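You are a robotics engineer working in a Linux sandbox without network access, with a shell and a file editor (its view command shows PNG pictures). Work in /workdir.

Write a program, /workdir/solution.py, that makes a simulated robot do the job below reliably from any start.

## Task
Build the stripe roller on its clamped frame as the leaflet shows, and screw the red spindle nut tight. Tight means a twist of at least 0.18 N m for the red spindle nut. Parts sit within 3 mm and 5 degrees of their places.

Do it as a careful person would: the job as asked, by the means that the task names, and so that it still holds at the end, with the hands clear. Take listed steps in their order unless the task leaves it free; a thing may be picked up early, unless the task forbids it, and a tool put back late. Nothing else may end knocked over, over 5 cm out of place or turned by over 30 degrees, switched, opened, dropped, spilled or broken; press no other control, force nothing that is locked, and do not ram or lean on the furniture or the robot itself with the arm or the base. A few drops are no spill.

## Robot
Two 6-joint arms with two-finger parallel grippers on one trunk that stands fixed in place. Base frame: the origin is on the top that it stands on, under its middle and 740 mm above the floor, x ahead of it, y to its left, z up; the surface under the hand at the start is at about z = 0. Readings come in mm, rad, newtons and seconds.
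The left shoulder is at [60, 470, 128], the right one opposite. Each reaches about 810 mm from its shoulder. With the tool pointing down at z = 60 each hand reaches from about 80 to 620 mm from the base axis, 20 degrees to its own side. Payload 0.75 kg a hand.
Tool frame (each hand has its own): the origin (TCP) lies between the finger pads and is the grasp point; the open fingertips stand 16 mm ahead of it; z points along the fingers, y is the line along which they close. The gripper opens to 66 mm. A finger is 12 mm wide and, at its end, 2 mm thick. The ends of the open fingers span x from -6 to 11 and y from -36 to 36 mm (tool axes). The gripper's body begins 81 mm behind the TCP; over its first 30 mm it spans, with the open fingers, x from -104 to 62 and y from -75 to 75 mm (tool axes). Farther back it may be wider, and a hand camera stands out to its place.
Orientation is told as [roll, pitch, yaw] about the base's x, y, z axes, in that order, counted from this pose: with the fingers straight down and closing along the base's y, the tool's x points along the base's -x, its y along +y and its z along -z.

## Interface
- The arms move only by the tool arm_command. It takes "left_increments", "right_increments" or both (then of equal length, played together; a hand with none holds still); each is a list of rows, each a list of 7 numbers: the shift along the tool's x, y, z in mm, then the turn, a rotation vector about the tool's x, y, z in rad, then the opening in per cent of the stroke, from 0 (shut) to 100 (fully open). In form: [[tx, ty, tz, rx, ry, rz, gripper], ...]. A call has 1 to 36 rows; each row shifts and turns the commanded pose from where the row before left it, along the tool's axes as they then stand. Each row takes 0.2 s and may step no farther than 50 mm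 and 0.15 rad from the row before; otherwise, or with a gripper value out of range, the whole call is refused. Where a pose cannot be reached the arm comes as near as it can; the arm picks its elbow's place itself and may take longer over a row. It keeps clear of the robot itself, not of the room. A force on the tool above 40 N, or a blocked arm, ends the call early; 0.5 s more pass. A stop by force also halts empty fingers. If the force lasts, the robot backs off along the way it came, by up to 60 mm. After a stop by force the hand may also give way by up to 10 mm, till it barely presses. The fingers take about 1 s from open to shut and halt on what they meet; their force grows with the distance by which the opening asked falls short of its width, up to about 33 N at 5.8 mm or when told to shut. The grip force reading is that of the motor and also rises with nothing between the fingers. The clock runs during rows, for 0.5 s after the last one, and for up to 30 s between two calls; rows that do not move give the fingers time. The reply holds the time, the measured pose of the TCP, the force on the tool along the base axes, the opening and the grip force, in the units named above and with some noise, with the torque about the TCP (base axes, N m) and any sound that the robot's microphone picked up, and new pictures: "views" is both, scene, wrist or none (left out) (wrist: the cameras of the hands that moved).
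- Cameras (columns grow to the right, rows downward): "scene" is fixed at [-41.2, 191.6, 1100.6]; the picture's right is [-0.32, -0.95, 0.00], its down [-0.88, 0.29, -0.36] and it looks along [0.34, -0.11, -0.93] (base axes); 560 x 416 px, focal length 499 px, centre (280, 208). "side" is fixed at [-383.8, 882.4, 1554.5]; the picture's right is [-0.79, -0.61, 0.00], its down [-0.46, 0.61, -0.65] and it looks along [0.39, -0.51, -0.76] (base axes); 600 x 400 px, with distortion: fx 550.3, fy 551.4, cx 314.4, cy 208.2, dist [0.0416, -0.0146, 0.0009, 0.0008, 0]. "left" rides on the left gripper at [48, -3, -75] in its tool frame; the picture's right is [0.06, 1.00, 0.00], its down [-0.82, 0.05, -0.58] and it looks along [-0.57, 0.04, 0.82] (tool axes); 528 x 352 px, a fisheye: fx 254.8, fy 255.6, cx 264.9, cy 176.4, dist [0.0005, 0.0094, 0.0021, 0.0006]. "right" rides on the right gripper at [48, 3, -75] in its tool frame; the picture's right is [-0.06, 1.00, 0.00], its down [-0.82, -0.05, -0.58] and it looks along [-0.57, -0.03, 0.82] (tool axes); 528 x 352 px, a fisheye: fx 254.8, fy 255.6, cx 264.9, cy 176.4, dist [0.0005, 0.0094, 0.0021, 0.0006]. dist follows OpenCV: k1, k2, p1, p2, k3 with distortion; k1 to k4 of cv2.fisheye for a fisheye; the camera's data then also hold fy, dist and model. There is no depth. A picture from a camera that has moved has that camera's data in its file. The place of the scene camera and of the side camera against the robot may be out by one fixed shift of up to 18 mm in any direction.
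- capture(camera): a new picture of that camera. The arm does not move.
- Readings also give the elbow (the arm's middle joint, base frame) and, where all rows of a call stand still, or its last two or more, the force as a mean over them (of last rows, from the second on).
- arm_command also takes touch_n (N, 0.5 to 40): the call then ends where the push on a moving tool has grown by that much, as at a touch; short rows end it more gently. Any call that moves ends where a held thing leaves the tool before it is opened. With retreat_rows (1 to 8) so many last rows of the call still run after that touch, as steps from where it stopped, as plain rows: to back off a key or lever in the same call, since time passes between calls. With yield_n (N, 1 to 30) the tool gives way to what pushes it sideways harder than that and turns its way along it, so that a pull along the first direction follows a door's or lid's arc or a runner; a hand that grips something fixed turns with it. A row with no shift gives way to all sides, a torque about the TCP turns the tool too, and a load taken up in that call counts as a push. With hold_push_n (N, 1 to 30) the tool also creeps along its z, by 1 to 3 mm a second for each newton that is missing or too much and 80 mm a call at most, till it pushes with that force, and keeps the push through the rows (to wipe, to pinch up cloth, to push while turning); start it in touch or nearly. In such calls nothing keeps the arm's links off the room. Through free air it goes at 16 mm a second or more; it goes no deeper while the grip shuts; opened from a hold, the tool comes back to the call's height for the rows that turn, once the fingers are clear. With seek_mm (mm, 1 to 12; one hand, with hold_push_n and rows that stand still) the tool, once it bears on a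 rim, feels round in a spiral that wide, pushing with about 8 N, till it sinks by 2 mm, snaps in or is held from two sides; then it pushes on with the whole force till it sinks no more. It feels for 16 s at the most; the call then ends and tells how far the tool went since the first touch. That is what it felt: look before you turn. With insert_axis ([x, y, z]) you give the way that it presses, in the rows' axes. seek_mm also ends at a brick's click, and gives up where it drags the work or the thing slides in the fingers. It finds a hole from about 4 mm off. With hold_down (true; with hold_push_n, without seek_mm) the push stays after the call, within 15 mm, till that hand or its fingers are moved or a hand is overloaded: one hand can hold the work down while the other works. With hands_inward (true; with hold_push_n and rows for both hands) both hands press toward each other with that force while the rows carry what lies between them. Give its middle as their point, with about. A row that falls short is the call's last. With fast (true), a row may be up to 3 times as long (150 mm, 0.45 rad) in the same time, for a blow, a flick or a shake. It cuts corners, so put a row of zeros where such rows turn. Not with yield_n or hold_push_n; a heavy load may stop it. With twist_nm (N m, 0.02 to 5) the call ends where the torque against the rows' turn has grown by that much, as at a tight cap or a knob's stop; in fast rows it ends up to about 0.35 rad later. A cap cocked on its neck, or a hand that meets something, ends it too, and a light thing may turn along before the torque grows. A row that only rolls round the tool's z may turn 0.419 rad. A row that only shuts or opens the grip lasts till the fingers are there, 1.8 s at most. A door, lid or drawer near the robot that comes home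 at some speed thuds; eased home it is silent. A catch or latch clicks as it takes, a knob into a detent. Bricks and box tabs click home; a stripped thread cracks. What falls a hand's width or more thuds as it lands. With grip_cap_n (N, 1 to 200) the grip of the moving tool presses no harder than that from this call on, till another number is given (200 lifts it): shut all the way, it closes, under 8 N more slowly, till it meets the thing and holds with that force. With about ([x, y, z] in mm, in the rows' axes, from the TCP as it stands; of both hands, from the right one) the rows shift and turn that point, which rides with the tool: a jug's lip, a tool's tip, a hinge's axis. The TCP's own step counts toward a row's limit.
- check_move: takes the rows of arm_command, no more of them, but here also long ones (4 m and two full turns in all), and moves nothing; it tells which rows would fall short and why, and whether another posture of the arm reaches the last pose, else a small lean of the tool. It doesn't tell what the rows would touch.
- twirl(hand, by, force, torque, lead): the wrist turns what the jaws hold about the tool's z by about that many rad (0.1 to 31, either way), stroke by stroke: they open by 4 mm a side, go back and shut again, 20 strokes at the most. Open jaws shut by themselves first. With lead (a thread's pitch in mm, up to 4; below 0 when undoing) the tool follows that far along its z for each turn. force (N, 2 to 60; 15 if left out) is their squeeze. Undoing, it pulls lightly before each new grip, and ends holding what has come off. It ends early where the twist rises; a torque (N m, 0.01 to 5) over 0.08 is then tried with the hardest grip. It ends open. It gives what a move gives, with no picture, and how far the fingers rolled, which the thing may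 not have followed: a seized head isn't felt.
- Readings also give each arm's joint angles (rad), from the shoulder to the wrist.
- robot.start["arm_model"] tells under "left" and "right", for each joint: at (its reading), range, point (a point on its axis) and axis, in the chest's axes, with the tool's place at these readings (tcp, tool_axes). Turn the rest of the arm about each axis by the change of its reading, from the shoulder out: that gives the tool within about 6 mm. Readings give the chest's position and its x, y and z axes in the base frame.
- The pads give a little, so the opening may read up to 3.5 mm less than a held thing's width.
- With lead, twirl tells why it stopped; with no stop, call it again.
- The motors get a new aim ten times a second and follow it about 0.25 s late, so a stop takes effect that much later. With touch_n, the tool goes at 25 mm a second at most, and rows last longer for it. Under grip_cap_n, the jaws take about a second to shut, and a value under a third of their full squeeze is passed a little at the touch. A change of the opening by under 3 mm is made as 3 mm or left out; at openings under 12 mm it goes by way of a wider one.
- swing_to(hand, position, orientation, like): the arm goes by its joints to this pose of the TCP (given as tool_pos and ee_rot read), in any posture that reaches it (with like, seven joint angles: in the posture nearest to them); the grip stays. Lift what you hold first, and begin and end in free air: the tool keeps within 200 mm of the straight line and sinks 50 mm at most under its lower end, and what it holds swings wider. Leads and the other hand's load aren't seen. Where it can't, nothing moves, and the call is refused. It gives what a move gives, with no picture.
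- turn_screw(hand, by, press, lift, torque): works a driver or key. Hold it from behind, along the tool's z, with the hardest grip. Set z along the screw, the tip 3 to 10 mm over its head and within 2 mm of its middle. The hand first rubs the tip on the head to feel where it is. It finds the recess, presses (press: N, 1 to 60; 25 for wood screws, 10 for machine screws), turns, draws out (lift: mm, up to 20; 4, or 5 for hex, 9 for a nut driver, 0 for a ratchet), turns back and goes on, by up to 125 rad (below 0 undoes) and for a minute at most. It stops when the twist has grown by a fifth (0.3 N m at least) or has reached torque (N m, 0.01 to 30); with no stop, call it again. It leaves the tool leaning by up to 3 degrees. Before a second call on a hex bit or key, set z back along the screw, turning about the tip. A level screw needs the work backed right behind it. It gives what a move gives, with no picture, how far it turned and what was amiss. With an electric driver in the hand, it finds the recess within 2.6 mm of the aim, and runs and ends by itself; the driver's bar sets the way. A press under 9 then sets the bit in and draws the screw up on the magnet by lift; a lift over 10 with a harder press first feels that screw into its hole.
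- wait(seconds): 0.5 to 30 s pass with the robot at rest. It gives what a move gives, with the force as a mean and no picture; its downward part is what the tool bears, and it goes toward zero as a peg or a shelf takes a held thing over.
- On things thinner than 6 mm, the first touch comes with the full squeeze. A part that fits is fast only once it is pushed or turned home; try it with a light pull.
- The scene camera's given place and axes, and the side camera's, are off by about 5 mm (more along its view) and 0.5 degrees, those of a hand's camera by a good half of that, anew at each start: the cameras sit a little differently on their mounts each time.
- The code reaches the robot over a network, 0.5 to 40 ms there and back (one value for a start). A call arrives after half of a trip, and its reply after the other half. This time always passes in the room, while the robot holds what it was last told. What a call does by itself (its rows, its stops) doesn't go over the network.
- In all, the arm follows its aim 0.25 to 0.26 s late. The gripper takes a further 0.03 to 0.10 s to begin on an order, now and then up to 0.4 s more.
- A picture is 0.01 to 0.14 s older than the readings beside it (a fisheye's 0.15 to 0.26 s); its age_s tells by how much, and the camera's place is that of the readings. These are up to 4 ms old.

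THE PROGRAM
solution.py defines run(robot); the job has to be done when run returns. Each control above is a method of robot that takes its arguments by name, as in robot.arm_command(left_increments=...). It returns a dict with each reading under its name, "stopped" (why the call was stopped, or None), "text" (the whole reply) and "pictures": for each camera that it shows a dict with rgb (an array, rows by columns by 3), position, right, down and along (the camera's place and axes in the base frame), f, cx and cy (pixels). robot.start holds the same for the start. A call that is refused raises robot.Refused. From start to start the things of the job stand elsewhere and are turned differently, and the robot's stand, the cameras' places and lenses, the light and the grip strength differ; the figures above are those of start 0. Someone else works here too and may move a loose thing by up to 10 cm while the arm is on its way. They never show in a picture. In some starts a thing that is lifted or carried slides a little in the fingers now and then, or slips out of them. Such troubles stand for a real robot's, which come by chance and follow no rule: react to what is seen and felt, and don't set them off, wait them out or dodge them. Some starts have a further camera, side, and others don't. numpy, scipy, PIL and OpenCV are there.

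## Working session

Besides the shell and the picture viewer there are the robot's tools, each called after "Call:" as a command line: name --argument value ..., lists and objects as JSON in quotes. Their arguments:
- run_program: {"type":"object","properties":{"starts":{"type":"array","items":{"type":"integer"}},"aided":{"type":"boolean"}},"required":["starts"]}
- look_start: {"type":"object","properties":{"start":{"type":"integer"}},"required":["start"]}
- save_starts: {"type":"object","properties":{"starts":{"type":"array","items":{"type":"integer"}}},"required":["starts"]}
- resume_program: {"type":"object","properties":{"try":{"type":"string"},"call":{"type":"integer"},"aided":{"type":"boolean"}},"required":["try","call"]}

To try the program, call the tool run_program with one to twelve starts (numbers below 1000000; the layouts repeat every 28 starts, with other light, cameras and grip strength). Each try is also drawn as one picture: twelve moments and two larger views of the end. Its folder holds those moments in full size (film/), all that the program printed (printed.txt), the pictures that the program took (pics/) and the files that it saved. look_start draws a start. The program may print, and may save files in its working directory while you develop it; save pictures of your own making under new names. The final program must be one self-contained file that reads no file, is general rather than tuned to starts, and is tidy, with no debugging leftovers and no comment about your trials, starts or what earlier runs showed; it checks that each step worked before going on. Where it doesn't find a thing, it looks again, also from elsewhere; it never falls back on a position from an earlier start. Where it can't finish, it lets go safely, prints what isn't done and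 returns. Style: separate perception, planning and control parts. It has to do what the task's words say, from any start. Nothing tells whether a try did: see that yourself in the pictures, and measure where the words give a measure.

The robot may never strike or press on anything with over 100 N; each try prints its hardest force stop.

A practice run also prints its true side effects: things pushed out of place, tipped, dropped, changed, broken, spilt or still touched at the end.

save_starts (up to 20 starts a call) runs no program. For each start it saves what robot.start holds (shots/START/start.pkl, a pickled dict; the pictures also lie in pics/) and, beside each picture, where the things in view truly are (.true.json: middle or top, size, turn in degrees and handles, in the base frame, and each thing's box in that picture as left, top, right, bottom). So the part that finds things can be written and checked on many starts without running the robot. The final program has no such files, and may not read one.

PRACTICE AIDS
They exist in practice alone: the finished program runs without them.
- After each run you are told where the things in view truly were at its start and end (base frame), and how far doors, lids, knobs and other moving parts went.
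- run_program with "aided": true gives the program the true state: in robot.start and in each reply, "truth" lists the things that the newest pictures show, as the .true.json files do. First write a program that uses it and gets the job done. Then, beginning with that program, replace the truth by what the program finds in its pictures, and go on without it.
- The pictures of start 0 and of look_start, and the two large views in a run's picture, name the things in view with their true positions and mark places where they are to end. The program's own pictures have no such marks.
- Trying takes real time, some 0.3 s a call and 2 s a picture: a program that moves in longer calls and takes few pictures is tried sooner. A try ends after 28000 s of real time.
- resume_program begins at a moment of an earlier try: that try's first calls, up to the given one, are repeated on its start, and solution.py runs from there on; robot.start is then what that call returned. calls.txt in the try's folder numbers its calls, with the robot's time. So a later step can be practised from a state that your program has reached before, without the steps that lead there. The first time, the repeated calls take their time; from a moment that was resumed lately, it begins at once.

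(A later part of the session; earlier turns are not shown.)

```bash
cd /workdir; cat src/20_perception.py
```

```text
# --------------------------------------------------------------------------------------
# Perception
# --------------------------------------------------------------------------------------

GRID = 2.0
WOOD_HUE = -46.0


def told_place(picture):
    axes = np.column_stack([picture["right"], picture["down"], picture["along"]])
    return Pose(np.array(picture["position"], float), orthonormal(axes))


def table_grid(area, step):
    x0, x1, y0, y1 = area
    return np.stack(np.meshgrid(np.arange(x0, x1, step), np.arange(y0, y1, step),
                                indexing="ij"), -1)


def sample(image, pixels):
    """An image's values at these pixels, of any shape."""
    shape = pixels.shape[:-1]
    table = pixels.reshape(shape[0], -1, 2).astype(np.float32)
    values = cv2.remap(image, table, None, cv2.INTER_LINEAR, borderMode=cv2.BORDER_REPLICATE)
    return values.reshape(shape + image.shape[2:])


class View:
    """A picture with its camera's place. Colours are told against the table's own."""

    def __init__(self, picture, place):
        self.lens = Lens(picture)
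        self.place = place
        self.rgb = cv2.GaussianBlur(np.asarray(picture["rgb"], np.float32), (0, 0), 0.7)
        logs = np.log(self.rgb + 12.0)
        self.light = logs.mean(-1)
        tint = logs[..., [0, 2]] - logs[..., [1]]
        table_tint, self.table_light = self._table_tone(tint)
        self.tint = tint - table_tint
        self.saturation = np.linalg.norm(self.tint, axis=-1)
        self.hue = np.degrees(np.arctan2(self.tint[..., 1], self.tint[..., 0]))

    def _table_tone(self, tint):
        usual = np.array([0.0, -0.11], np.float32)
        points = at_height(table_grid((60, 480, -560, 250), 8.0), 0.0).reshape(-1, 3)
        pixels = self.pixels(points[self.shows(points)])
        if len(pixels) < 50:
            return usual, np.median(self.light)
        tints, light = sample(tint, pixels), sample(self.light, pixels)
        plain = np.linalg.norm(tints - usual, axis=-1) < 0.2
        plain &= light > np.percentile(light, 70) - 0.4
        if plain.sum() < 20:
            return usual, np.median(light)
        return np.median(tints[plain], 0), np.median(light[plain])

    def pixels(self, points):
        return self.lens.pixels(self.place.to_local(points))

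    def inside(self, pixels, margin=1.0):
        rows, columns = self.light.shape
        within = np.all((pixels > margin) & (pixels < [columns - 1 - margin, rows - 1 - margin]), -1)
        if self.lens.fisheye:
            within &= np.linalg.norm(pixels - self.lens.centre, axis=-1) < 0.5 * columns - margin
        return within

    def shows(self, points):
        return self.inside(self.pixels(points))

    def scale(self, point):
        """Pixels per mm at a point."""
        return self.lens.focal[0] / np.linalg.norm(point - self.place.position)

    def tinted(self, hue, spread=16.0):
        off = (self.hue - hue + 180.0) % 360.0 - 180.0
        return np.minimum(self.saturation, 0.6) * np.exp(-0.5 * (off / spread) ** 2)

    def looks_like_table(self):
        return (self.saturation < 0.1) & (np.abs(self.light - self.table_light + 0.15) < 0.45)


# ---- Fitting outlines to edges

FAINT_EDGE = 4.0


@dataclass
class Fit:
    """The fitted numbers and, for each point of the outline, how well an edge runs along it."""
    values: np.ndarray
    support: np.ndarray


def nearest_edges(image, pixels, normals, reach):
    """How far along each normal the strongest near edge lies, and how strong it is."""
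    steps = np.arange(-reach - 1.0, reach + 1.01, 0.5)
    profiles = sample(image, pixels[:, None] + normals[:, None] * steps[None, :, None])
    slopes = np.linalg.norm(profiles[:, 2:] - profiles[:, :-2], axis=-1)
    steps = steps[1:-1]
    best = np.argmax(slopes * np.exp(-0.5 * (steps / reach) ** 2), 1).clip(1, len(steps) - 2)
    before, peak, after = (slopes[np.arange(len(pixels)), best + i] for i in (-1, 0, 1))
    between = 0.5 * (before - after) / np.minimum(before - 2 * peak + after, -1e-6)
    return steps[best] + 0.5 * between.clip(-1, 1), peak


def edge_agreement(image, pixels, normals):
    """1 where a clear edge runs square to the normal, -1 where it runs along it, 0 for none."""
    across, along = (((sample(image, pixels + 0.5 * way) - sample(image, pixels - 0.5 * way)) ** 2).sum(-1)
                     for way in (normals, normals[:, ::-1] * [-1, 1]))
    return (across - along) / (across + along + FAINT_EDGE ** 2)


def fit_outline(view, outline, guess, spread, reach):
    """Fit outline(values), pairs of pixels close together along it, to the picture's edges.

    spread tells how far each value may be from its guess; reach is the first search in pixels.
    """
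    guess, spread = np.asarray(guess, float), np.asarray(spread, float)
    values = guess.copy()
    for width in (reach, max(0.6 * reach, 1.5), max(0.3 * reach, 1.5), 1.5):
        pixels, onward = outline(values)
        normals = unit(onward - pixels)[:, ::-1] * [-1, 1]
        offsets, strength = nearest_edges(view.rgb, pixels, normals, width)
        agreement = edge_agreement(view.rgb, pixels + normals * offsets[:, None], normals)
        agreement = agreement * view.inside(pixels)
        trust = np.maximum(agreement, 0.0) ** 2 * np.minimum(strength / (4 * FAINT_EDGE), 1.0)
        slopes = np.stack([((outline(values + 0.01 * step)[0] - pixels) * normals).sum(1) / 0.01
                           for step in np.diag(spread)], 1)
        change = np.zeros(len(values))
        for _ in range(4):
            weights = 3.0 * trust / (1 + ((offsets - slopes @ change) / (0.3 * width)) ** 2)
            change = np.linalg.solve(slopes.T @ (slopes * weights[:, None]) + np.eye(len(values)),
                                     slopes.T @ (weights * offsets) - (values - guess) / spread)
        values += change * spread
    return Fit(values, agreement * (np.abs(offsets - slopes @ change) < 1.0))


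RIM_POINTS = 40


def part_edges(kind, top, eye, close_up):
    """Pairs of points, in the part's own axes, on the circles that show as edges from eye.

    With them come the ways up the chamfers of the rim and of the bore, on which the edge may lie anywhere.
    Close up, the near side of the upper rim shows as two edges, and the lower rim takes its place.
    """
    spokes = around(RIM_POINTS)
    near_side = spokes @ top.to_local(eye) > 1.3 * kind.radius
    upper, lower = (spokes * kind.radius - depth * UP for depth in (CHAMFER, kind.height - kind.boss - CHAMFER))
    lowered = near_side[:, None] & close_up
    bore_chamfer = 0.0 if kind is NUT else CHAMFER
    circles = [np.where(lowered, lower, upper), spokes * kind.bore - bore_chamfer * UP]
    circles += [spokes * kind.hub] * bool(kind.hub) + [lower[near_side]] * (not close_up)
    points = np.vstack(circles)
    chamfers = np.zeros((2, *points.shape))
    chamfers[0, :RIM_POINTS] = CHAMFER * (UP - spokes) * ~lowered
    chamfers[1, RIM_POINTS:2 * RIM_POINTS] = bore_chamfer * (UP + spokes)
    return [np.stack([ways, ways @ rotation(0.01 * UP).T], -3) for ways in (points, chamfers)]


def fit_part(view, kind, top_of, guess, spread, reach):
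    """Fit a part whose top face has the pose top_of(values); gives that pose, its rim's support and a quality."""
    top = top_of(np.asarray(guess, float))
    edges, chamfers = part_edges(kind, top, view.place.position, view.scale(top.position) > 2.2)

    def outline(values):
        return view.pixels(top_of(values[2:]).to_world(edges + np.tensordot(values[:2], chamfers, 1)))

    fit = fit_outline(view, outline, (0.2, 0.3, *guess), (0.15, 0.25, *spread), reach)
    rim, bore = fit.support[:2 * RIM_POINTS].reshape(2, -1).mean(1).clip(0, 1)
    return top_of(fit.values[2:]), rim, math.sqrt(rim * min(rim, bore + 0.15))


# ---- The frame, the leaflets and the wall


@dataclass
class Footprint:
    """A place on the table with a heading."""
    middle: np.ndarray
    yaw: float

    def pose(self):
        return Pose(at_height(self.middle, 0.0), rotation(self.yaw * UP))


def evidence_map(views, evidence, grid, height):
    """The mean of what the views say, from -1 to 1, about each place of a level plane."""
    total, count = 0.0, 1e-3
    for view in views:
        pixels = view.pixels(at_height(grid, height))
        said = sample(evidence(view).astype(np.float32), pixels) * view.inside(pixels)
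        total, count = total + said, count + np.abs(said)
    return (total / np.maximum(count, 1.0)).astype(np.float32)


def best_placing(plane, grid, yaws, pattern):
    """The score and the footprint at which a pattern, drawn at the heading 0, best fits a map."""
    cells = at_height(table_grid((-240, 241, -240, 241), grid[1, 0, 0] - grid[0, 0, 0]), 0.0)
    best = (-np.inf, None)
    for yaw in yaws:
        along, across, _ = np.moveaxis(cells @ rotation(yaw * UP), -1, 0)
        kernel = pattern(along, across).astype(np.float32)
        scores = cv2.filter2D(plane, -1, kernel / np.abs(kernel).sum(), borderType=cv2.BORDER_CONSTANT)
        cell = np.unravel_index(scores.argmax(), scores.shape)
        if scores[cell] > best[0]:
            best = (float(scores[cell]), Footprint(grid[cell], yaw))
    return best


def wood_or_table(view):
    return np.clip(view.tinted(WOOD_HUE, 11.0) / 0.2, 0, 1) - view.looks_like_table()


def board_pattern(along, across):
    beyond = np.maximum(np.abs(along) - BOARD_HALF[0], np.abs(across) - BOARD_HALF[1])
    return np.clip(-beyond / 2.0, -1, 1) * (beyond < 20)


def board_edges(board, eye):
    """Pairs of points on the board's silhouette, in its own axes."""
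    eye = board.pose().to_local(eye)
    edges = []
    for axis, count in ((0, 16), (1, 40)):
        for side in (-1, 1):
            points = np.zeros((2, count, 3))
            points[..., axis] = side * BOARD_HALF[axis]
            points[..., 1 - axis] = np.linspace(-0.95, 0.95, count) * BOARD_HALF[1 - axis] + [[0], [1]]
            points[..., 2] = 0.0 if side * eye[axis] > BOARD_HALF[axis] else BOARD_TOP
            edges.append(points)
    return np.concatenate(edges, 1)


def fit_board(view, board):
    edges = board_edges(board, view.place.position)
    return fit_outline(view, lambda v: view.pixels(Footprint(v[:2], v[2]).pose().to_world(edges)),
                       [*board.middle, board.yaw], (4.0, 4.0, 0.03),
                       max(2.0, 4.0 * view.scale(at_height(board.middle, 0.0))))


def find_frame(views):
    """The board's footprint, headed from the handle toward the spindle; None if not seen."""
    grid = table_grid(WORK_AREA, 4.0)
    score, board = best_placing(evidence_map(views, wood_or_table, grid, BOARD_TOP), grid,
                                np.radians(np.arange(0, 180, 3)), board_pattern)
    if score < 0.45:
        return None
    fits = sorted((fit_board(view, board) for view in views), key=lambda fit: -fit.support.mean())
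    x, y, yaw = np.median([fit.values for fit in fits[:3]], 0)
    handle = np.linspace([HANDLE_ALONG[0], 0, HANDLE_HEIGHT], [HANDLE_ALONG[1], 0, HANDLE_HEIGHT], 20)
    handle = handle[:, None] + np.outer(np.arange(-24, 25, 8), [0, 1, 0])

    def redness(board):
        line = board.pose().to_world(handle)
        return sum(sample(view.tinted(NUT.hue), view.pixels(line)).mean() for view in views)

    return max((Footprint(np.array([x, y]), yaw + turn) for turn in (0.0, np.pi)), key=redness)


def paper_or_table(view):
    brighter = np.clip((view.light - view.table_light - 0.2) / 0.1, -1, 1)
    return brighter * (view.saturation < 0.16) * (view.light > view.table_light - 0.6)


def leaflet_pattern(along, across):
    beyond = np.maximum(-along, np.abs(across) - LEAFLET_HALF_WIDTH)
    return np.clip(-beyond / 2.0, -1, 1) * (beyond < 28) * (along < 28)


def slide_to_ends(views, leaflet):
    """The leaflet moved along its front edge to where both slanting sides of its face show."""
    shifts = np.arange(-90.0, 91.0, 1.5)
    slant = np.outer(np.linspace(0.02, 0.45, 24), [0.5 * LEAFLET_DEPTH, 0.0, LEAFLET_HEIGHT])
    score = np.zeros(len(shifts))
    for view, side in itertools.product(views, (-1, 1)):
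        inner, outer = (view.pixels(leaflet.pose().to_world(
            slant + np.outer(shifts + side * (LEAFLET_HALF_WIDTH + step), [0, 1, 0])[:, None])) for step in (-4, 4))
        paper = sample(view.light, inner) > view.table_light + 0.2
        step = (sample(view.light, inner) - sample(view.light, outer)).clip(-0.3, 0.3)
        score += (step * paper * view.inside(outer)).mean(1)
    shift = shifts[ndimage.gaussian_filter1d(score, 2.0).argmax()]
    return Footprint(leaflet.pose().to_world([0.0, shift, 0.0])[:2], leaflet.yaw)


def find_leaflets(views):
    """The middles of the leaflets' front edges, headed away from the robot."""
    grid = table_grid((380, 620, -700, 800), 4.0)
    plane = evidence_map(views, paper_or_table, grid, 0.0)
    found = []
    for _ in range(2):
        score, leaflet = best_placing(plane, grid, np.radians(np.arange(-24, 25, 1.5)), leaflet_pattern)
        if score < 0.15:
            break
        leaflet = slide_to_ends(views, leaflet)
        if all(abs(leaflet.middle[1] - other.middle[1]) > 2 * LEAFLET_HALF_WIDTH for other in found):
            found.append(leaflet)
        plane[np.abs(grid[..., 1] - leaflet.middle[1]) < LEAFLET_HALF_WIDTH + 40] = 0.0
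    return found


def find_wall(views):
    """How far to the right the wall stands, by the dark seam where it meets the table; None if not seen."""
    grid = table_grid((180, 560, -760, -570), 2.0)
    darkness = 0.0
    for view in views:
        near, seam, far = (view.pixels(at_height(grid + [0.0, step], 0.0)) for step in (9.0, 0.0, -9.0))
        shown = view.inside(near) & view.inside(far)
        steps = [(sample(view.light, side) - sample(view.light, seam)).clip(-0.1, 0.1) for side in (near, far)]
        darkness += np.maximum((np.array(steps) * shown).mean(1).min(0), 0.0)
    return -grid[0, darkness.argmax(), 1] if darkness.max() > 0.04 else None


@dataclass
class Layout:
    """Where the fixed things stand. Until it is seen, the wall is taken to be close by the arm's base."""
    frame: Footprint = None
    leaflets: list = field(default_factory=list)
    wall: float = NEAREST_WALL

    def is_open_table(self, xy):
        points = at_height(xy, 0.0)
        free = np.linalg.norm(points, axis=-1) > POST_FOOT
        for base in ARM_BASES.values():
            free &= np.linalg.norm(points[..., :2] - base, axis=-1) > ARM_FOOT
        if self.frame:
            free &= np.any(np.abs(self.frame.pose().to_local(points)[..., :2]) > BOARD_HALF, -1)
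        for leaflet in self.leaflets:
            along, across, _ = np.moveaxis(leaflet.pose().to_local(points), -1, 0)
            free &= (along < 0) | (np.abs(across) > LEAFLET_HALF_WIDTH + 0.6 * along)
        return free


# ---- Parts on the table

CLEAR_SIGHTING = 0.5


@dataclass
class Sighting:
    """A part seen upright; top is the middle of its top face."""
    kind: Kind
    top: np.ndarray
    contrast: float
    quality: float


def roundness(view, kind, grid):
    """How well the edges round each place of the grid run along this kind's circles."""
    plane = sample(view.rgb, view.pixels(at_height(grid, kind.height)))
    dx, dy = (cv2.Sobel(plane, -1, order, 1 - order, scale=0.125) for order in (0, 1))
    energy = (dx * dx + dy * dy).sum(-1) + FAINT_EDGE ** 2
    doubled = ((dx * dx - dy * dy).sum(-1) / energy, (2 * dx * dy).sum(-1) / energy)
    x, y = np.moveaxis(table_grid((-30, 31, -30, 31), GRID), -1, 0)
    rings = [np.exp(-0.5 * ((np.hypot(x, y) - radius) / 1.2) ** 2)
             for radius in (kind.radius, kind.hub or kind.bore)]
    circles = sum(0.5 * ring / ring.sum() for ring in rings)
    return sum(cv2.filter2D(edges, -1, circles * wave(2 * np.arctan2(y, x)))
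               for edges, wave in zip(doubled, (np.cos, np.sin)))


def has_tone(view, kind, top):
    """Whether a top face here has this kind's colour."""
    face = view.pixels(top + around(24) * 0.5 * (kind.radius + max(kind.hub, kind.bore)))
    if kind.hue is not None:
        return np.percentile(sample(view.tinted(kind.hue), face), 35) > 0.13
    beside = view.pixels(top + around(24) * (kind.radius + 5.0))
    brighter = np.median(sample(view.light, face)) - np.median(sample(view.light, beside))
    grey = all(np.median(sample(view.saturation, ring)) < 0.18 for ring in (face, beside))
    return grey and (brighter > 0.22) == (kind is WHITE)


def looks_bare(view, kind, top):
    """Whether the bare table shows where a part's top face would be."""
    face = top + around(24) * 0.7 * kind.radius
    table = sample(view.looks_like_table().astype(np.float32), view.pixels(face))
    return view.shows(face).all() and table.mean() > 0.85


def fit_standing(view, kind, guess, reach=3.0):
    """The middle of an upright part's top face, at the height of the guess, and the quality."""
    eye = view.place.position
    top, _, quality = fit_part(
        view, kind, lambda v: Pose(eye + (at_height(v, guess[2]) - eye) * (1 + v[2]), np.eye(3)),
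        (guess[0], guess[1], 0.0), (4.0, 4.0, 0.02), max(2.0, reach * view.scale(guess)))
    ray = top.position - eye
    return eye + ray * (guess[2] - eye[2]) / ray[2], quality


def find_parts(view, layout):
    """The parts that stand upright on the open table."""
    eye = view.place.position
    sight = 1.4 * eye[2]
    area = (max(WORK_AREA[0], eye[0] - sight), min(WORK_AREA[1], eye[0] + sight),
            max(WORK_AREA[2], eye[1] - sight), min(WORK_AREA[3], eye[1] + sight))
    if area[1] - area[0] < 20 or area[3] - area[2] < 20:
        return []
    grid = table_grid(area, GRID)
    shown = view.shows(at_height(grid, 10.0)) & layout.is_open_table(grid)
    shown &= np.linalg.norm(grid - eye[:2], axis=-1) < sight
    found = []
    for kind in KINDS:
        score = roundness(view, kind, grid) * shown
        for cell in np.argwhere((score == ndimage.maximum_filter(score, 9)) & (score > 0.38)):
            guess = at_height(grid[tuple(cell)], kind.height)
            if has_tone(view, kind, guess):
                top, quality = fit_standing(view, kind, guess)
                in_shadow = score[tuple(cell)] > (0.46 if kind is BLACK else 0.65) and view.scale(top) > 1.3
                if quality > (0.25 if in_shadow else CLEAR_SIGHTING) and has_tone(view, kind, top):
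                    found.append(Sighting(kind, top, float(score[tuple(cell)]), quality))
    found.sort(key=lambda seen: -seen.quality * seen.kind.radius ** 0.3)
    return [seen for rank, seen in enumerate(found)
            if all(distance_xy(seen.top, other.top) > other.kind.radius for other in found[:rank])]


# ---- Parts that have fallen askew


def likeness(view, kind):
    """How much each pixel has this kind's tone; about 1 more on the part than beside it."""
    if kind.hue is not None:
        return 2.0 * view.tinted(kind.hue, 20.0)
    return (view.light - view.table_light) * (2.0 if kind is WHITE else -2.0) - 3.0 * view.saturation


def find_blobs(views, kind, is_unexplained):
    """Places where a blob of this kind's tone and size shows in the views, the clearest first."""
    step = 3.0
    grid = table_grid(WORK_AREA, step)
    total, count = 0.0, 1.0
    for view in views:
        pixels = view.pixels(at_height(grid, 0.8 * kind.radius))
        middle = cv2.GaussianBlur(sample(likeness(view, kind), pixels), (0, 0), 0.35 * kind.radius / step)
        beside = np.sort([ndimage.shift(middle, way[:2] * (kind.radius + 9.0) / step, order=0, mode="nearest")
                          for way in around(8)], 0)[-3]
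        shown = view.inside(pixels, 8.0)
        total, count = total + (middle - beside).clip(0.0, 0.6) * shown, count + shown
    score = total / count * is_unexplained(grid)
    peaks = (score == ndimage.maximum_filter(score, 11)) & (score > 0.1)
    return grid[peaks][np.argsort(-score[peaks])], -np.sort(-score[peaks])


class Strip:
    """Views of one camera as one tall picture, to fit an outline to all of them at once."""

    def __init__(self, views):
        self.views = views
        self.rgb = np.vstack([view.rgb for view in views])
        self.rows = len(views[0].rgb)

    def pixels(self, points_of_each):
        return np.concatenate([view.pixels(points).clip(0, [np.inf, self.rows - 1]) + [0, rank * self.rows]
                               for rank, (view, points) in enumerate(zip(self.views, points_of_each))], -2)

    def inside(self, pixels):
        return self.views[0].inside(pixels % [np.inf, self.rows])


def askew_edges(kind, eye):
    """Pairs of points on the circles that show from eye, all in a part's own axes about its middle."""
    spokes, half = around(RIM_POINTS), 0.5 * kind.height
    way = 1 if eye[2] > 0 else -1
    near, far = (half - CHAMFER, kind.boss + CHAMFER - half)[::way]
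    circles = [spokes * kind.radius + near * UP, spokes[spokes @ eye > kind.radius] * kind.radius + far * UP]
    if abs(unit(eye)[2]) > 0.25:
        inner = 0.5 * kind.radius if kind.boss and way < 0 else kind.hub
        circles += [spokes[::2] * radius + way * half * UP for radius in (kind.bore + 0.5, inner) if radius]
    points = np.vstack(circles)
    return np.stack([points, points @ rotation(0.01 * UP).T])


def fit_askew(views, kind, guess, reach):
    """The pose of a part's middle, near a guess, and how well edges run along its outline."""
    edges = [askew_edges(kind, guess.to_local(view.place.position)) for view in views]
    strip = Strip(views)

    def pose_of(values):
        return Pose(guess.position + values[:3], guess.axes @ rotation([*values[3:], 0.0]))

    fit = fit_outline(strip, lambda values: strip.pixels(map(pose_of(values).to_world, edges)),
                      np.zeros(5), (4.0, 4.0, 3.0, 0.2, 0.2), reach * views[0].scale(guess.position))
    return pose_of(fit.values), fit.support.mean()


def find_askew(views, kind, xy):
    """The same for a part that lies anyhow near this place: on its rim, against the board, on it or upside down."""
    fits = []
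    for lean, floor, ways in ((0.5 * np.pi, 0.0, 16), (0.55, 0.0, 8), (0.0, BOARD_TOP, 1), (np.pi, 0.0, 1)):
        middle = at_height(xy, floor + kind.radius * math.sin(lean) + 0.5 * kind.height * abs(math.cos(lean)))
        fits += [fit_askew(views, kind, Pose(middle, rotation(lean * way)), 6.0) for way in around(ways)]
    for kept in (8, 3):
        fits = [fit_askew(views, kind, pose, 3.0) for pose, _ in sorted(fits, key=lambda fit: -fit[1])[:kept]]
    return max(fits, key=lambda fit: fit[1])


# ---- The hand's own fingertips

# The open finger's silhouette in the tool's axes: near flank, two corners, far flank.
FINGER_OUTLINE = np.array([[12.9, 40.0, -3.0], [8.8, 33.0, 16.0], [-1.7, 33.0, 16.0], [-4.9, 33.0, -3.0]])


def find_fingertips(view):
    """For a view placed in the tool's axes: each fingertip's place and the ray it is seen on."""
    seen = []
    for side in (-1, 1):
        corners = FINGER_OUTLINE * [1, side, 1]
        share = np.linspace(0.15, 0.85, 12)[:, None] + np.array([0.0, 0.01])[:, None, None]
        edges = view.pixels(np.concatenate([a + share * (b - a) for a, b in zip(corners, corners[1:])], 1))
        outward = unit(edges[1] - edges[0])[:, ::-1] * [-side, side]
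        shifts = table_grid((-26, 27, -26, 27), 1.0).reshape(-1, 1, 2)
        step = (sample(view.light, edges[0] + shifts + 2 * outward)
                - sample(view.light, edges[0] + shifts - 2 * outward))
        guess = shifts[step.clip(-0.3, 0.3).mean(1).argmax(), 0]
        fit = fit_outline(view, lambda shift: edges + shift, guess, (2.0, 2.0), 2.0)
        if fit.support.reshape(3, -1).mean(1).min() > 0.6:
            tip = corners[1:3].mean(0)
            seen.append((tip, view.lens.fisheye_rays(view.pixels(tip) + fit.values)))
    return seen


# ---- The spindle


def spindle_profile(view, xy, offsets):
    """The way square to the line of sight, and how clearly the shaft shows at offsets along it."""
    sideways = np.cross(UP, unit((at_height(xy, 0.0) - view.place.position) * [1, 1, 0]))
    shaft = at_height(np.tile(xy, (48, 1)), np.linspace(SPINDLE_SHOULDER - 75, SPINDLE_SHOULDER - 4, 48))

    def edge(at):
        sides = [sample(view.rgb, view.pixels(shaft + (at + step)[:, None, None] * sideways))
                 for step in (-0.3, 0.3)]
        stretches = (sides[1] - sides[0]).reshape(len(at), 6, -1, 3).mean(2)
        return np.sqrt(np.linalg.norm(stretches, axis=-1)).mean(1)

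    return sideways[:2], np.sqrt(edge(offsets - SPINDLE_RADIUS) * edge(offsets + SPINDLE_RADIUS))


def find_spindle(views, guess):
    """Where the spindle stands, from its outline in views from several sides; None if unclear."""
    offsets = np.arange(-10.0, 10.01, 0.1)
    shifts = table_grid((-7, 7, -7, 7), 0.1).reshape(-1, 2)
    scores = []
    for view in views:
        sideways, profile = spindle_profile(view, guess, offsets)
        scores.append(np.interp(shifts @ sideways, offsets, profile / np.median(profile)))
    best = np.mean(scores, 0).argmax()
    return guess + shifts[best] if np.median(scores, 0)[best] > 1.3 else None



# ---- Parts in the hand and on the spindle


def find_held(view, kind, expected):
    """For a view placed in the tool's axes: the pose of the held part's top face, or None."""
    def top_of(values):
        return Pose(expected.position + values[:3], rotation([0.0, values[3], 0.0]) @ expected.axes)

    reach = 3.0 * view.scale(expected.position)
    best, best_quality = None, 0.45
    for guesses in ([(0, 0, 0)], itertools.product((-6, 0, 6), (-4, 2, 8), (-0.25, 0.0, 0.25))):
        for x, z, lean in guesses:
            top, _, quality = fit_part(view, kind, top_of, (x, 0.0, z, lean), (3.0, 1.5, 3.0, 0.03), reach)
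            quality *= 1.0 - 0.8 * abs(lean)
            if quality > best_quality:
                best, best_quality = top, quality
        if best_quality > 0.7:
            break
    return best, best_quality


def tone_share(view, kind, top):
    """The share of a top face, on the spindle, that has this kind's tone."""
    inner = max(kind.hub, kind.bore + CHAMFER) + 1.0
    face = view.pixels(top + np.linspace(inner, kind.radius - 2.0, 4)[:, None, None] * around(24))
    if kind.hue is not None:
        return np.mean(sample(view.tinted(kind.hue), face) > 0.2)
    bright = sample(view.light, face) > view.table_light - 0.1
    return np.mean((sample(view.saturation, face) < 0.25) & (bright == (kind is WHITE)))


def find_on_spindle(view, kind, xy, heights):
    """The height of the top face of a part on the spindle, searched near these heights, and how sure that is."""
    found = []
    for height in heights:
        guess = at_height(xy, height)
        top, rim, _ = fit_part(view, kind, lambda top: Pose(top, np.eye(3)), guess, (0.7, 0.7, 3.0),
                               2.0 * view.scale(guess))
        near = distance_xy(top.position, xy) < 3.0
        found.append((near * rim * tone_share(view, kind, top.position), top.position[2]))
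    sureness, height = max(found)
    return height, sureness
```

```bash
cd /workdir; cat src/60_job.py
```

```text
# --------------------------------------------------------------------------------------
# The job
# --------------------------------------------------------------------------------------

# Places to look from: radius, bearing, height, roll and tilt.
SURVEYS = {
    "right": ((280, 0.2, 290, -0.9, 0.0), (330, 0.6, 280, 1.2, 0.0), (400, 0.75, 270, -1.0, -0.15),
              (330, 1.0, 290, -2.0, -0.25), (370, 1.1, 260, 0.0, 0.25), (420, 1.2, 270, 1.5, 0.1)),
    "left": ((350, 1.0, 270, -0.5, 0.2), (420, 0.95, 260, -1.6, 0.0), (450, 1.3, 240, -0.2, 0.25),
             (400, 1.25, 200, 0.7, 0.0), (430, 1.1, 150, -0.9, -0.15)),
}
OVER_SPINDLE = SPINDLE_TOP + 55.0
LOWEST_ON_SPINDLE = SPINDLE_TOP - 72.0
ENTERED = SPINDLE_TOP - 8.0
MOST_LEAN = 0.3
TRIES = 8

ROLL_END = 2.75
REGRIP_HEIGHT = 6.0
REGRIP_OPENING = 54.0
WRIST_STIFFNESS = 5.0
TWIST_NEEDED, TWIST_WANTED = 0.22, 0.3


class Job:
    """Surveys the table, then mounts the parts one by one."""

    def __init__(self, robot):
        self.robot = robot
        self.world = World(robot.start)
        self.hands = {side: Hand(robot, self.world, side) for side in ("left", "right")}
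        self.right = self.hands["right"]
        self.scene_view = None
        self.on_spindle = False
        self.brought = 0

    def build(self):
        self.persist(self.survey)
        self.persist(self.locate_spindle)
        self.persist(self.clear_around_spindle)
        for kind in STEPS:
            self.persist(self.mount, kind)
        self.persist(self.tighten_nut)
        self.persist(self.withdraw)

    def persist(self, step, *arguments):
        for _ in range(TRIES):
            try:
                return step(*arguments)
            except Setback as setback:
                reason = setback
                print("Trying again:", reason)
        raise Unfinished(reason)

    def use(self, side):
        """This hand, once the other is out of its way."""
        for hand in self.hands.values():
            if hand.side != side:
                hand.park()
        return self.hands[side]

    def withdraw(self):
        self.leave_spindle()
        self.use("right").park()

    # Looking

    def look_at_scene(self):
        picture = self.robot.capture(camera="scene")["pictures"]["scene"]
        self.world.note(self.world.scene, None, picture)
        self.scene_view = self.world.view(self.world.scene, None, picture)
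        return picture

    def read_layout(self, views):
        layout = self.world.layout
        self.world.layout = Layout(find_frame(views) or layout.frame, find_leaflets(views) or layout.leaflets,
                                   find_wall(views) or layout.wall)

    def tour(self, side):
        """Take a hand to each place to look from; gives its camera, joints and picture there."""
        hand = self.use(side)
        for place in SURVEYS[side]:
            joints = hand.planner().posture(*place)
            if hand.can_stand_at(joints):
                hand.travel(joints, FULL_OPENING)
                yield hand.model, hand.joints, hand.picture()

    def survey(self):
        """Find the fixed things and the parts, and calibrate both arms on the parts."""
        world = self.world
        self.read_layout([world.view(world.scene, None, self.robot.start["pictures"]["scene"])])
        self.use("right").park()
        looks = [(world.scene, None, self.look_at_scene())]
        self.read_layout([self.scene_view])
        for side in ("left", "right"):
            for rank, (arm, joints, picture) in enumerate(self.tour(side)):
                if rank < 2:
                    world.note_fingertips(arm, picture)
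                world.note_roughly(arm, joints, picture)
                looks.append((arm, joints, picture))
        self.read_layout([world.view(*look) for look in looks])
        if world.layout.frame is None:
            raise Setback("the frame is not to be seen")
        world.shots = [shot for shot in world.shots if shot.joints is None and shot.camera is not world.scene]
        for look in looks:
            world.note(*look)
        world.calibrate()

    def beside_spindle(self, back=0.0, aside=0.0, height=OVER_SPINDLE):
        """The right arm's posture over the spindle, or drawn back from it or aside."""
        tip = self.world.spindle()
        outward = tip[:2] - ARM_BASES["right"]
        axes = tool_axes(math.atan2(outward[1], outward[0]))
        return self.right.chain.inverse(Pose(at_height(tip, height) + axes @ [back, aside, 0.0], axes))

    def locate_spindle(self):
        hand, world = self.use("right"), self.world
        world.note_spindle(hand.joints, world.layout.frame.pose().to_world([SPINDLE_ALONG, 0.0, 0.0]))
        views = []
        for back, aside in ((0, 40), (0, -40), (15, 0), (-20, 25), (-20, -25), (30, 50), (30, -50)):
            hand.travel(self.beside_spindle(back, aside, OVER_SPINDLE - 10.0))
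            views.append(hand.view())
            xy = find_spindle(views, world.spindle()[:2]) if len(views) > 2 else None
            if xy is not None:
                return world.note_spindle(hand.joints, xy)
        raise Setback("the spindle is not to be seen")

    def search(self, kind):
        """Look for a part from the scene camera, then from the hands."""
        self.withdraw()
        self.look_at_scene()
        for side in ("right", "left"):
            if self.world.surplus(kind) >= 0:
                return
            for look in self.tour(side):
                self.world.note(*look)
                if self.world.surplus(kind) >= 0:
                    return

    # Parts on the table

    def choose(self, kind):
        """The part of this kind that is easiest to take, with its grasp."""
        if self.world.surplus(kind) < 0:
            self.search(kind)
        choices = [(part, choose_grasp(self.world, part)) for part in self.world.parts_of(kind)]
        choices = [(part, grasp) for part, grasp in choices if grasp]
        if not choices:
            raise Setback(f"no {kind.name} is found within reach")
        return max(choices, key=lambda choice: (choice[0].quality > 0.6, choice[1].is_ready_for_spindle(),
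                                                choice[1].score))

    def pick(self, part, grasp):
        """Look again from above the part, take it and lift it."""
        hand, world, kind = self.use(grasp.side), self.world, part.kind
        hand.travel(grasp.joints, grasp.opening)
        picture = hand.picture()
        near = [found for seen, found in world.note(hand.model, hand.joints, picture)
                if seen.kind is kind and distance_xy(seen.top, part.top) < 12.0]
        if not near:
            world.forget(part)
            raise Setback(f"the {kind.name} is not where it was")
        part = near[0]
        world.calibrate(2)
        top, _ = fit_standing(world.view(hand.model, hand.joints, picture), kind, part.top)
        if room_for(Planner(world, grasp.side, grasp.opening, target=part), grasp, top)[1] < min(grasp.room, 2.0) - 4.0:
            raise Setback(f"something is now in the way to the {kind.name}")
        goal = grasp.pose(top)
        if hand.descend(goal, (18.0, 7.0, 0.0)):
            hand.settle(goal, (2.5, 2.5, 2.0))
        taken = hand.is_at(goal, (6.0, 6.0, 4.5)) and hand.take(grasp, Pose(top, np.eye(3)))
        if taken:
            world.forget(part)
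        else:
            part.failed_grasps.append(grasp)
        hand.rise(grasp.pose(top, HOVER))
        if not taken:
            raise Setback(f"the fingers missed the {kind.name}")

    def is_bare(self, xy):
        return looks_bare(self.scene_view, YELLOW, at_height(xy, 0.0))

    def set_aside(self, hand):
        """Put the held part down where the right hand can take it upright."""
        world, kind = self.world, hand.load
        self.leave_spindle()
        found = find_free_spot(world, hand.grasp, hand.pose().position, self.is_bare)
        if found is None:
            raise Unfinished(f"there is no free place for the {kind.name}")
        part, setting = found
        self.use(hand.side).travel(setting.joints)
        world.note(hand.model, hand.joints, hand.look_at_load())
        if room_for(Planner(world, hand.side, setting.opening, kind), setting, part.top)[1] < 0.0:
            raise Setback(f"the place for the {kind.name} is no longer free")
        goal = hand.holding(at_height(part.top, -1.0), setting.axes)
        goal = goal.shifted(max(0.0, lowest_grip(goal.axes) - goal.position[2]) * UP)
        if hand.descend(goal, (18.0, 7.0, 0.0)):
            hand.settle(goal, (8.0, 8.0, 3.0))
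        hand.release(setting.opening)
        world.parts.append(part)
        hand.rise(goal.shifted(HOVER * UP))

    def free_hands(self, keep=None):
        """Set aside what the hands hold, except a part of this kind that is ready for the spindle."""
        for hand in self.hands.values():
            if hand.load and not (hand.load is keep and hand.grasp.is_ready_for_spindle()):
                self.set_aside(hand)

    def clear_around_spindle(self):
        """Move away the parts that the growing roller would put out of reach."""
        self.free_hands()
        for part in list(self.world.parts):
            if distance_xy(part.top, self.world.spindle()) < 115.0:
                later = choose_grasp(self.world, part, stack_top=SPINDLE_SHOULDER)
                now = choose_grasp(self.world, part) if not later or later.room < 6.0 else None
                if now and (not later or now.room > later.room + 2.0):
                    self.pick(part, now)
                    self.free_hands()

    def fetch(self, kind):
        """End with a part of this kind upright in the right hand."""
        for _ in range(4):
            self.free_hands(keep=kind)
            if self.right.load:
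                return
            self.pick(*self.choose(kind))
        raise Setback(f"the {kind.name} can't be taken upright")

    # Parts on the spindle

    def seat(self, kind):
        """The height at which the underside of the next part comes to rest."""
        return THREAD_START if kind is NUT else self.world.stack_top()

    def in_line(self, underside):
        """The tool's pose that has the held part upright on the spindle's axis, its underside this high."""
        axes = self.right.chain.pose(self.beside_spindle()).axes
        return self.right.holding(at_height(self.world.spindle(), underside), axes)

    def leave_spindle(self):
        if self.on_spindle:
            hand, aim = self.right, self.right.aim()
            self.on_spindle = False
            hand.rise(Pose(at_height(aim.position, max(OVER_SPINDLE - 10.0, aim.position[2])), aim.axes), 15.0)

    def enter(self, kind):
        """Bring the held part over the spindle, see how it sits in the fingers, and lower it over the tip."""
        hand = self.use("right")
        self.brought += 1
        hand.travel(self.beside_spindle())
        hand.look_at_load()
        if hand.held.axes[2, 2] > -math.cos(MOST_LEAN):
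            self.set_aside(hand)
            raise Setback(f"the {kind.name} has turned in the fingers")
        self.on_spindle = True
        hand.descend(self.in_line(SPINDLE_TOP), (18.0, 10.0, 4.0))
        hand.retrim(turn=0.0)
        hand.slide(self.in_line(SPINDLE_TOP - 14.0), 2.5)
        if hand.underside()[2] > ENTERED:
            hand.rest(3, hold_push_n=6.0, seek_mm=4.0)
        if hand.underside()[2] > ENTERED:
            if self.brought % 2 == 0:
                self.set_aside(hand)
                self.locate_spindle()
            raise Setback(f"the {kind.name} doesn't go over the spindle's tip")

    def lower(self, kind):
        """Take the part as far down the spindle as the hand can go, and let it come to its seat."""
        hand = self.right
        seat = self.in_line(self.seat(kind))
        lowest = max(LOWEST_ON_SPINDLE, seat.position[2], self.world.stack_top() + lowest_grip(seat.axes))
        way = hand.pose().position[2] - lowest
        for rest in np.linspace(way, 0.0, math.ceil((way - 2.0) / 35.0) + 1)[1:]:
            hand.retrim(0.5, 0.5, 0.0)
            hand.slide(Pose(at_height(seat.position, lowest + rest), seat.axes), 6.0)
        hand.release()

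    def height_on_spindle(self, kind, expected):
        """The height of the top of such a part on the spindle, here or above; None if there is none."""
        hand = self.use("right")
        self.leave_spindle()
        for back, aside in ((90.0, 0.0), (70.0, 40.0), (70.0, -40.0)):
            hand.travel(self.beside_spindle(back, aside), FULL_OPENING)
            view = hand.view()
            for heights, needed in (([expected], 0.2), (np.arange(expected, SPINDLE_TOP + kind.height, 4.0), 0.3)):
                height, sureness = find_on_spindle(view, kind, self.world.spindle(), heights)
                if sureness > needed:
                    return height
        return None

    def take_off(self, kind, height):
        """Take a part off the spindle again."""
        hand = self.right
        hand.travel(self.beside_spindle(), FULL_OPENING)
        grasp = Grasp("right", kind, hand.aim().axes, 0.0, FULL_OPENING, self.beside_spindle())
        top = at_height(self.world.spindle(), height)
        self.on_spindle = True
        if hand.descend(grasp.pose(top), (10.0, 0.0)):
            hand.take(grasp, Pose(top, np.eye(3)))
        self.leave_spindle()

    def is_seated(self, kind):
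        """Whether the part is in its place. One that hangs higher up is taken off."""
        expected = self.seat(kind) + kind.height
        height = self.height_on_spindle(kind, expected)
        if height is not None and height > max(expected + 7.0, LOWEST_ON_SPINDLE):
            self.take_off(kind, height)
            return False
        return height is not None

    def mount(self, kind):
        self.leave_spindle()
        may_have_fallen_on = self.brought and not any(hand.load for hand in self.hands.values())
        if not (may_have_fallen_on and self.is_seated(kind)):
            self.fetch(kind)
            self.enter(kind)
            self.lower(kind)
            if not self.is_seated(kind):
                raise Setback(f"the {kind.name} is not in its place")
        self.brought = 0
        self.world.stack.append(kind)
        self.look_at_scene()

    # The nut

    def centre_on_nut(self):
        hand = self.right
        axes = hand.aim().axes
        place = at_height(self.world.spindle(), self.world.stack_top() + REGRIP_HEIGHT)
        goal = Pose(place, turn_between(axes[:, 2], -UP) @ axes)
        hand.slide(goal)
        hand.settle(goal, (1.3, 1.3, 2.5))

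    def regrip_nut(self, roll, grip):
        """Let go of the nut, roll the hand to this angle and take the nut again."""
        hand = self.right
        hand.set_opening(REGRIP_OPENING)
        if distance_xy(hand.pose().position, self.world.spindle()) > 3.0:
            self.centre_on_nut()
        hand.roll_to(roll, 0.41)
        self.centre_on_nut()
        hand.set_opening(0.0, grip_cap_n=grip)
        if not hand.grips(NUT):
            hand.set_opening(REGRIP_OPENING)
            raise Setback("the fingers missed the nut")

    def wind_nut(self, idle_twist):
        """Turn the nut on in small steps till it is tight; gives the highest twist."""
        hand = self.right
        self.regrip_nut(0.0, FULL_GRIP)
        most = 0.0
        for _ in range(12):
            twist = abs(hand.twist) - idle_twist
            most = max(most, twist)
            if most > TWIST_WANTED or hand.aimed[5] > 0.45:
                break
            hand.roll(np.clip((TWIST_WANTED + 0.04 - twist) / WRIST_STIFFNESS, 0.02, 0.06), 0.03)
        return most

    def run_nut_down(self):
        """Start the nut under a light push and turn it till it is tight; gives the number of strokes."""
        hand = self.right
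        self.regrip_nut(-ROLL_END, LIGHT_GRIP)
        hand.roll_to(ROLL_END, 0.2, hold_push_n=3.0, twist_nm=0.15)
        idle_twists, wound = [], 0
        for stroke in range(2, 14):
            self.regrip_nut(-ROLL_END, LIGHT_GRIP)
            if hand.roll_to(ROLL_END, 0.25, twist_nm=0.1):
                idle_twists.append(abs(hand.twist))
                continue
            twist = self.wind_nut(np.median(idle_twists or [0.08]))
            wound += twist > TWIST_NEEDED
            if twist > TWIST_WANTED or wound > 1:
                hand.set_opening(REGRIP_OPENING)
                return stroke
        hand.set_opening(REGRIP_OPENING)
        raise Setback("the nut doesn't get tight")

    def reach_nut(self):
        self.leave_spindle()
        self.use("right").travel(self.beside_spindle(height=OVER_SPINDLE - 10.0), REGRIP_OPENING)
        self.on_spindle = True
        self.centre_on_nut()

    def tighten_nut(self):
        """Screw the nut tight. If it is then not down on the roller, undo it."""
        self.reach_nut()
        strokes = self.run_nut_down()
        height = self.height_on_spindle(NUT, self.world.stack_top())
        if height is None:
            raise Setback("the nut is not to be seen on the spindle")
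        if height > self.world.stack_top() + 4.0:
            self.reach_nut()
            for _ in range(strokes + 1):
                self.regrip_nut(ROLL_END, FULL_GRIP)
                self.right.roll_to(-ROLL_END, 0.25)
            self.right.set_opening(REGRIP_OPENING)
            raise Setback("the nut has jammed above the roller")

    def give_up(self):
        """Put down what is held and take the hands out of the way, as far as that can be done."""
        for step in (self.leave_spindle, self.free_hands, self.withdraw):
            try:
                step()
            except (Setback, Unfinished, self.robot.Refused) as trouble:
                print("While clearing up:", trouble)

    def still_to_do(self):
        names = [f"mount the {kind.name}" for kind in STEPS[len(self.world.stack):]]
        return ", ".join(names + ["screw the nut tight"])


def run(robot):
    job = Job(robot)
    try:
        job.build()
    except (Unfinished, robot.Refused) as trouble:
        print(f"Stopped because {trouble}. Not done: {job.still_to_do()}.")
        job.give_up()
```

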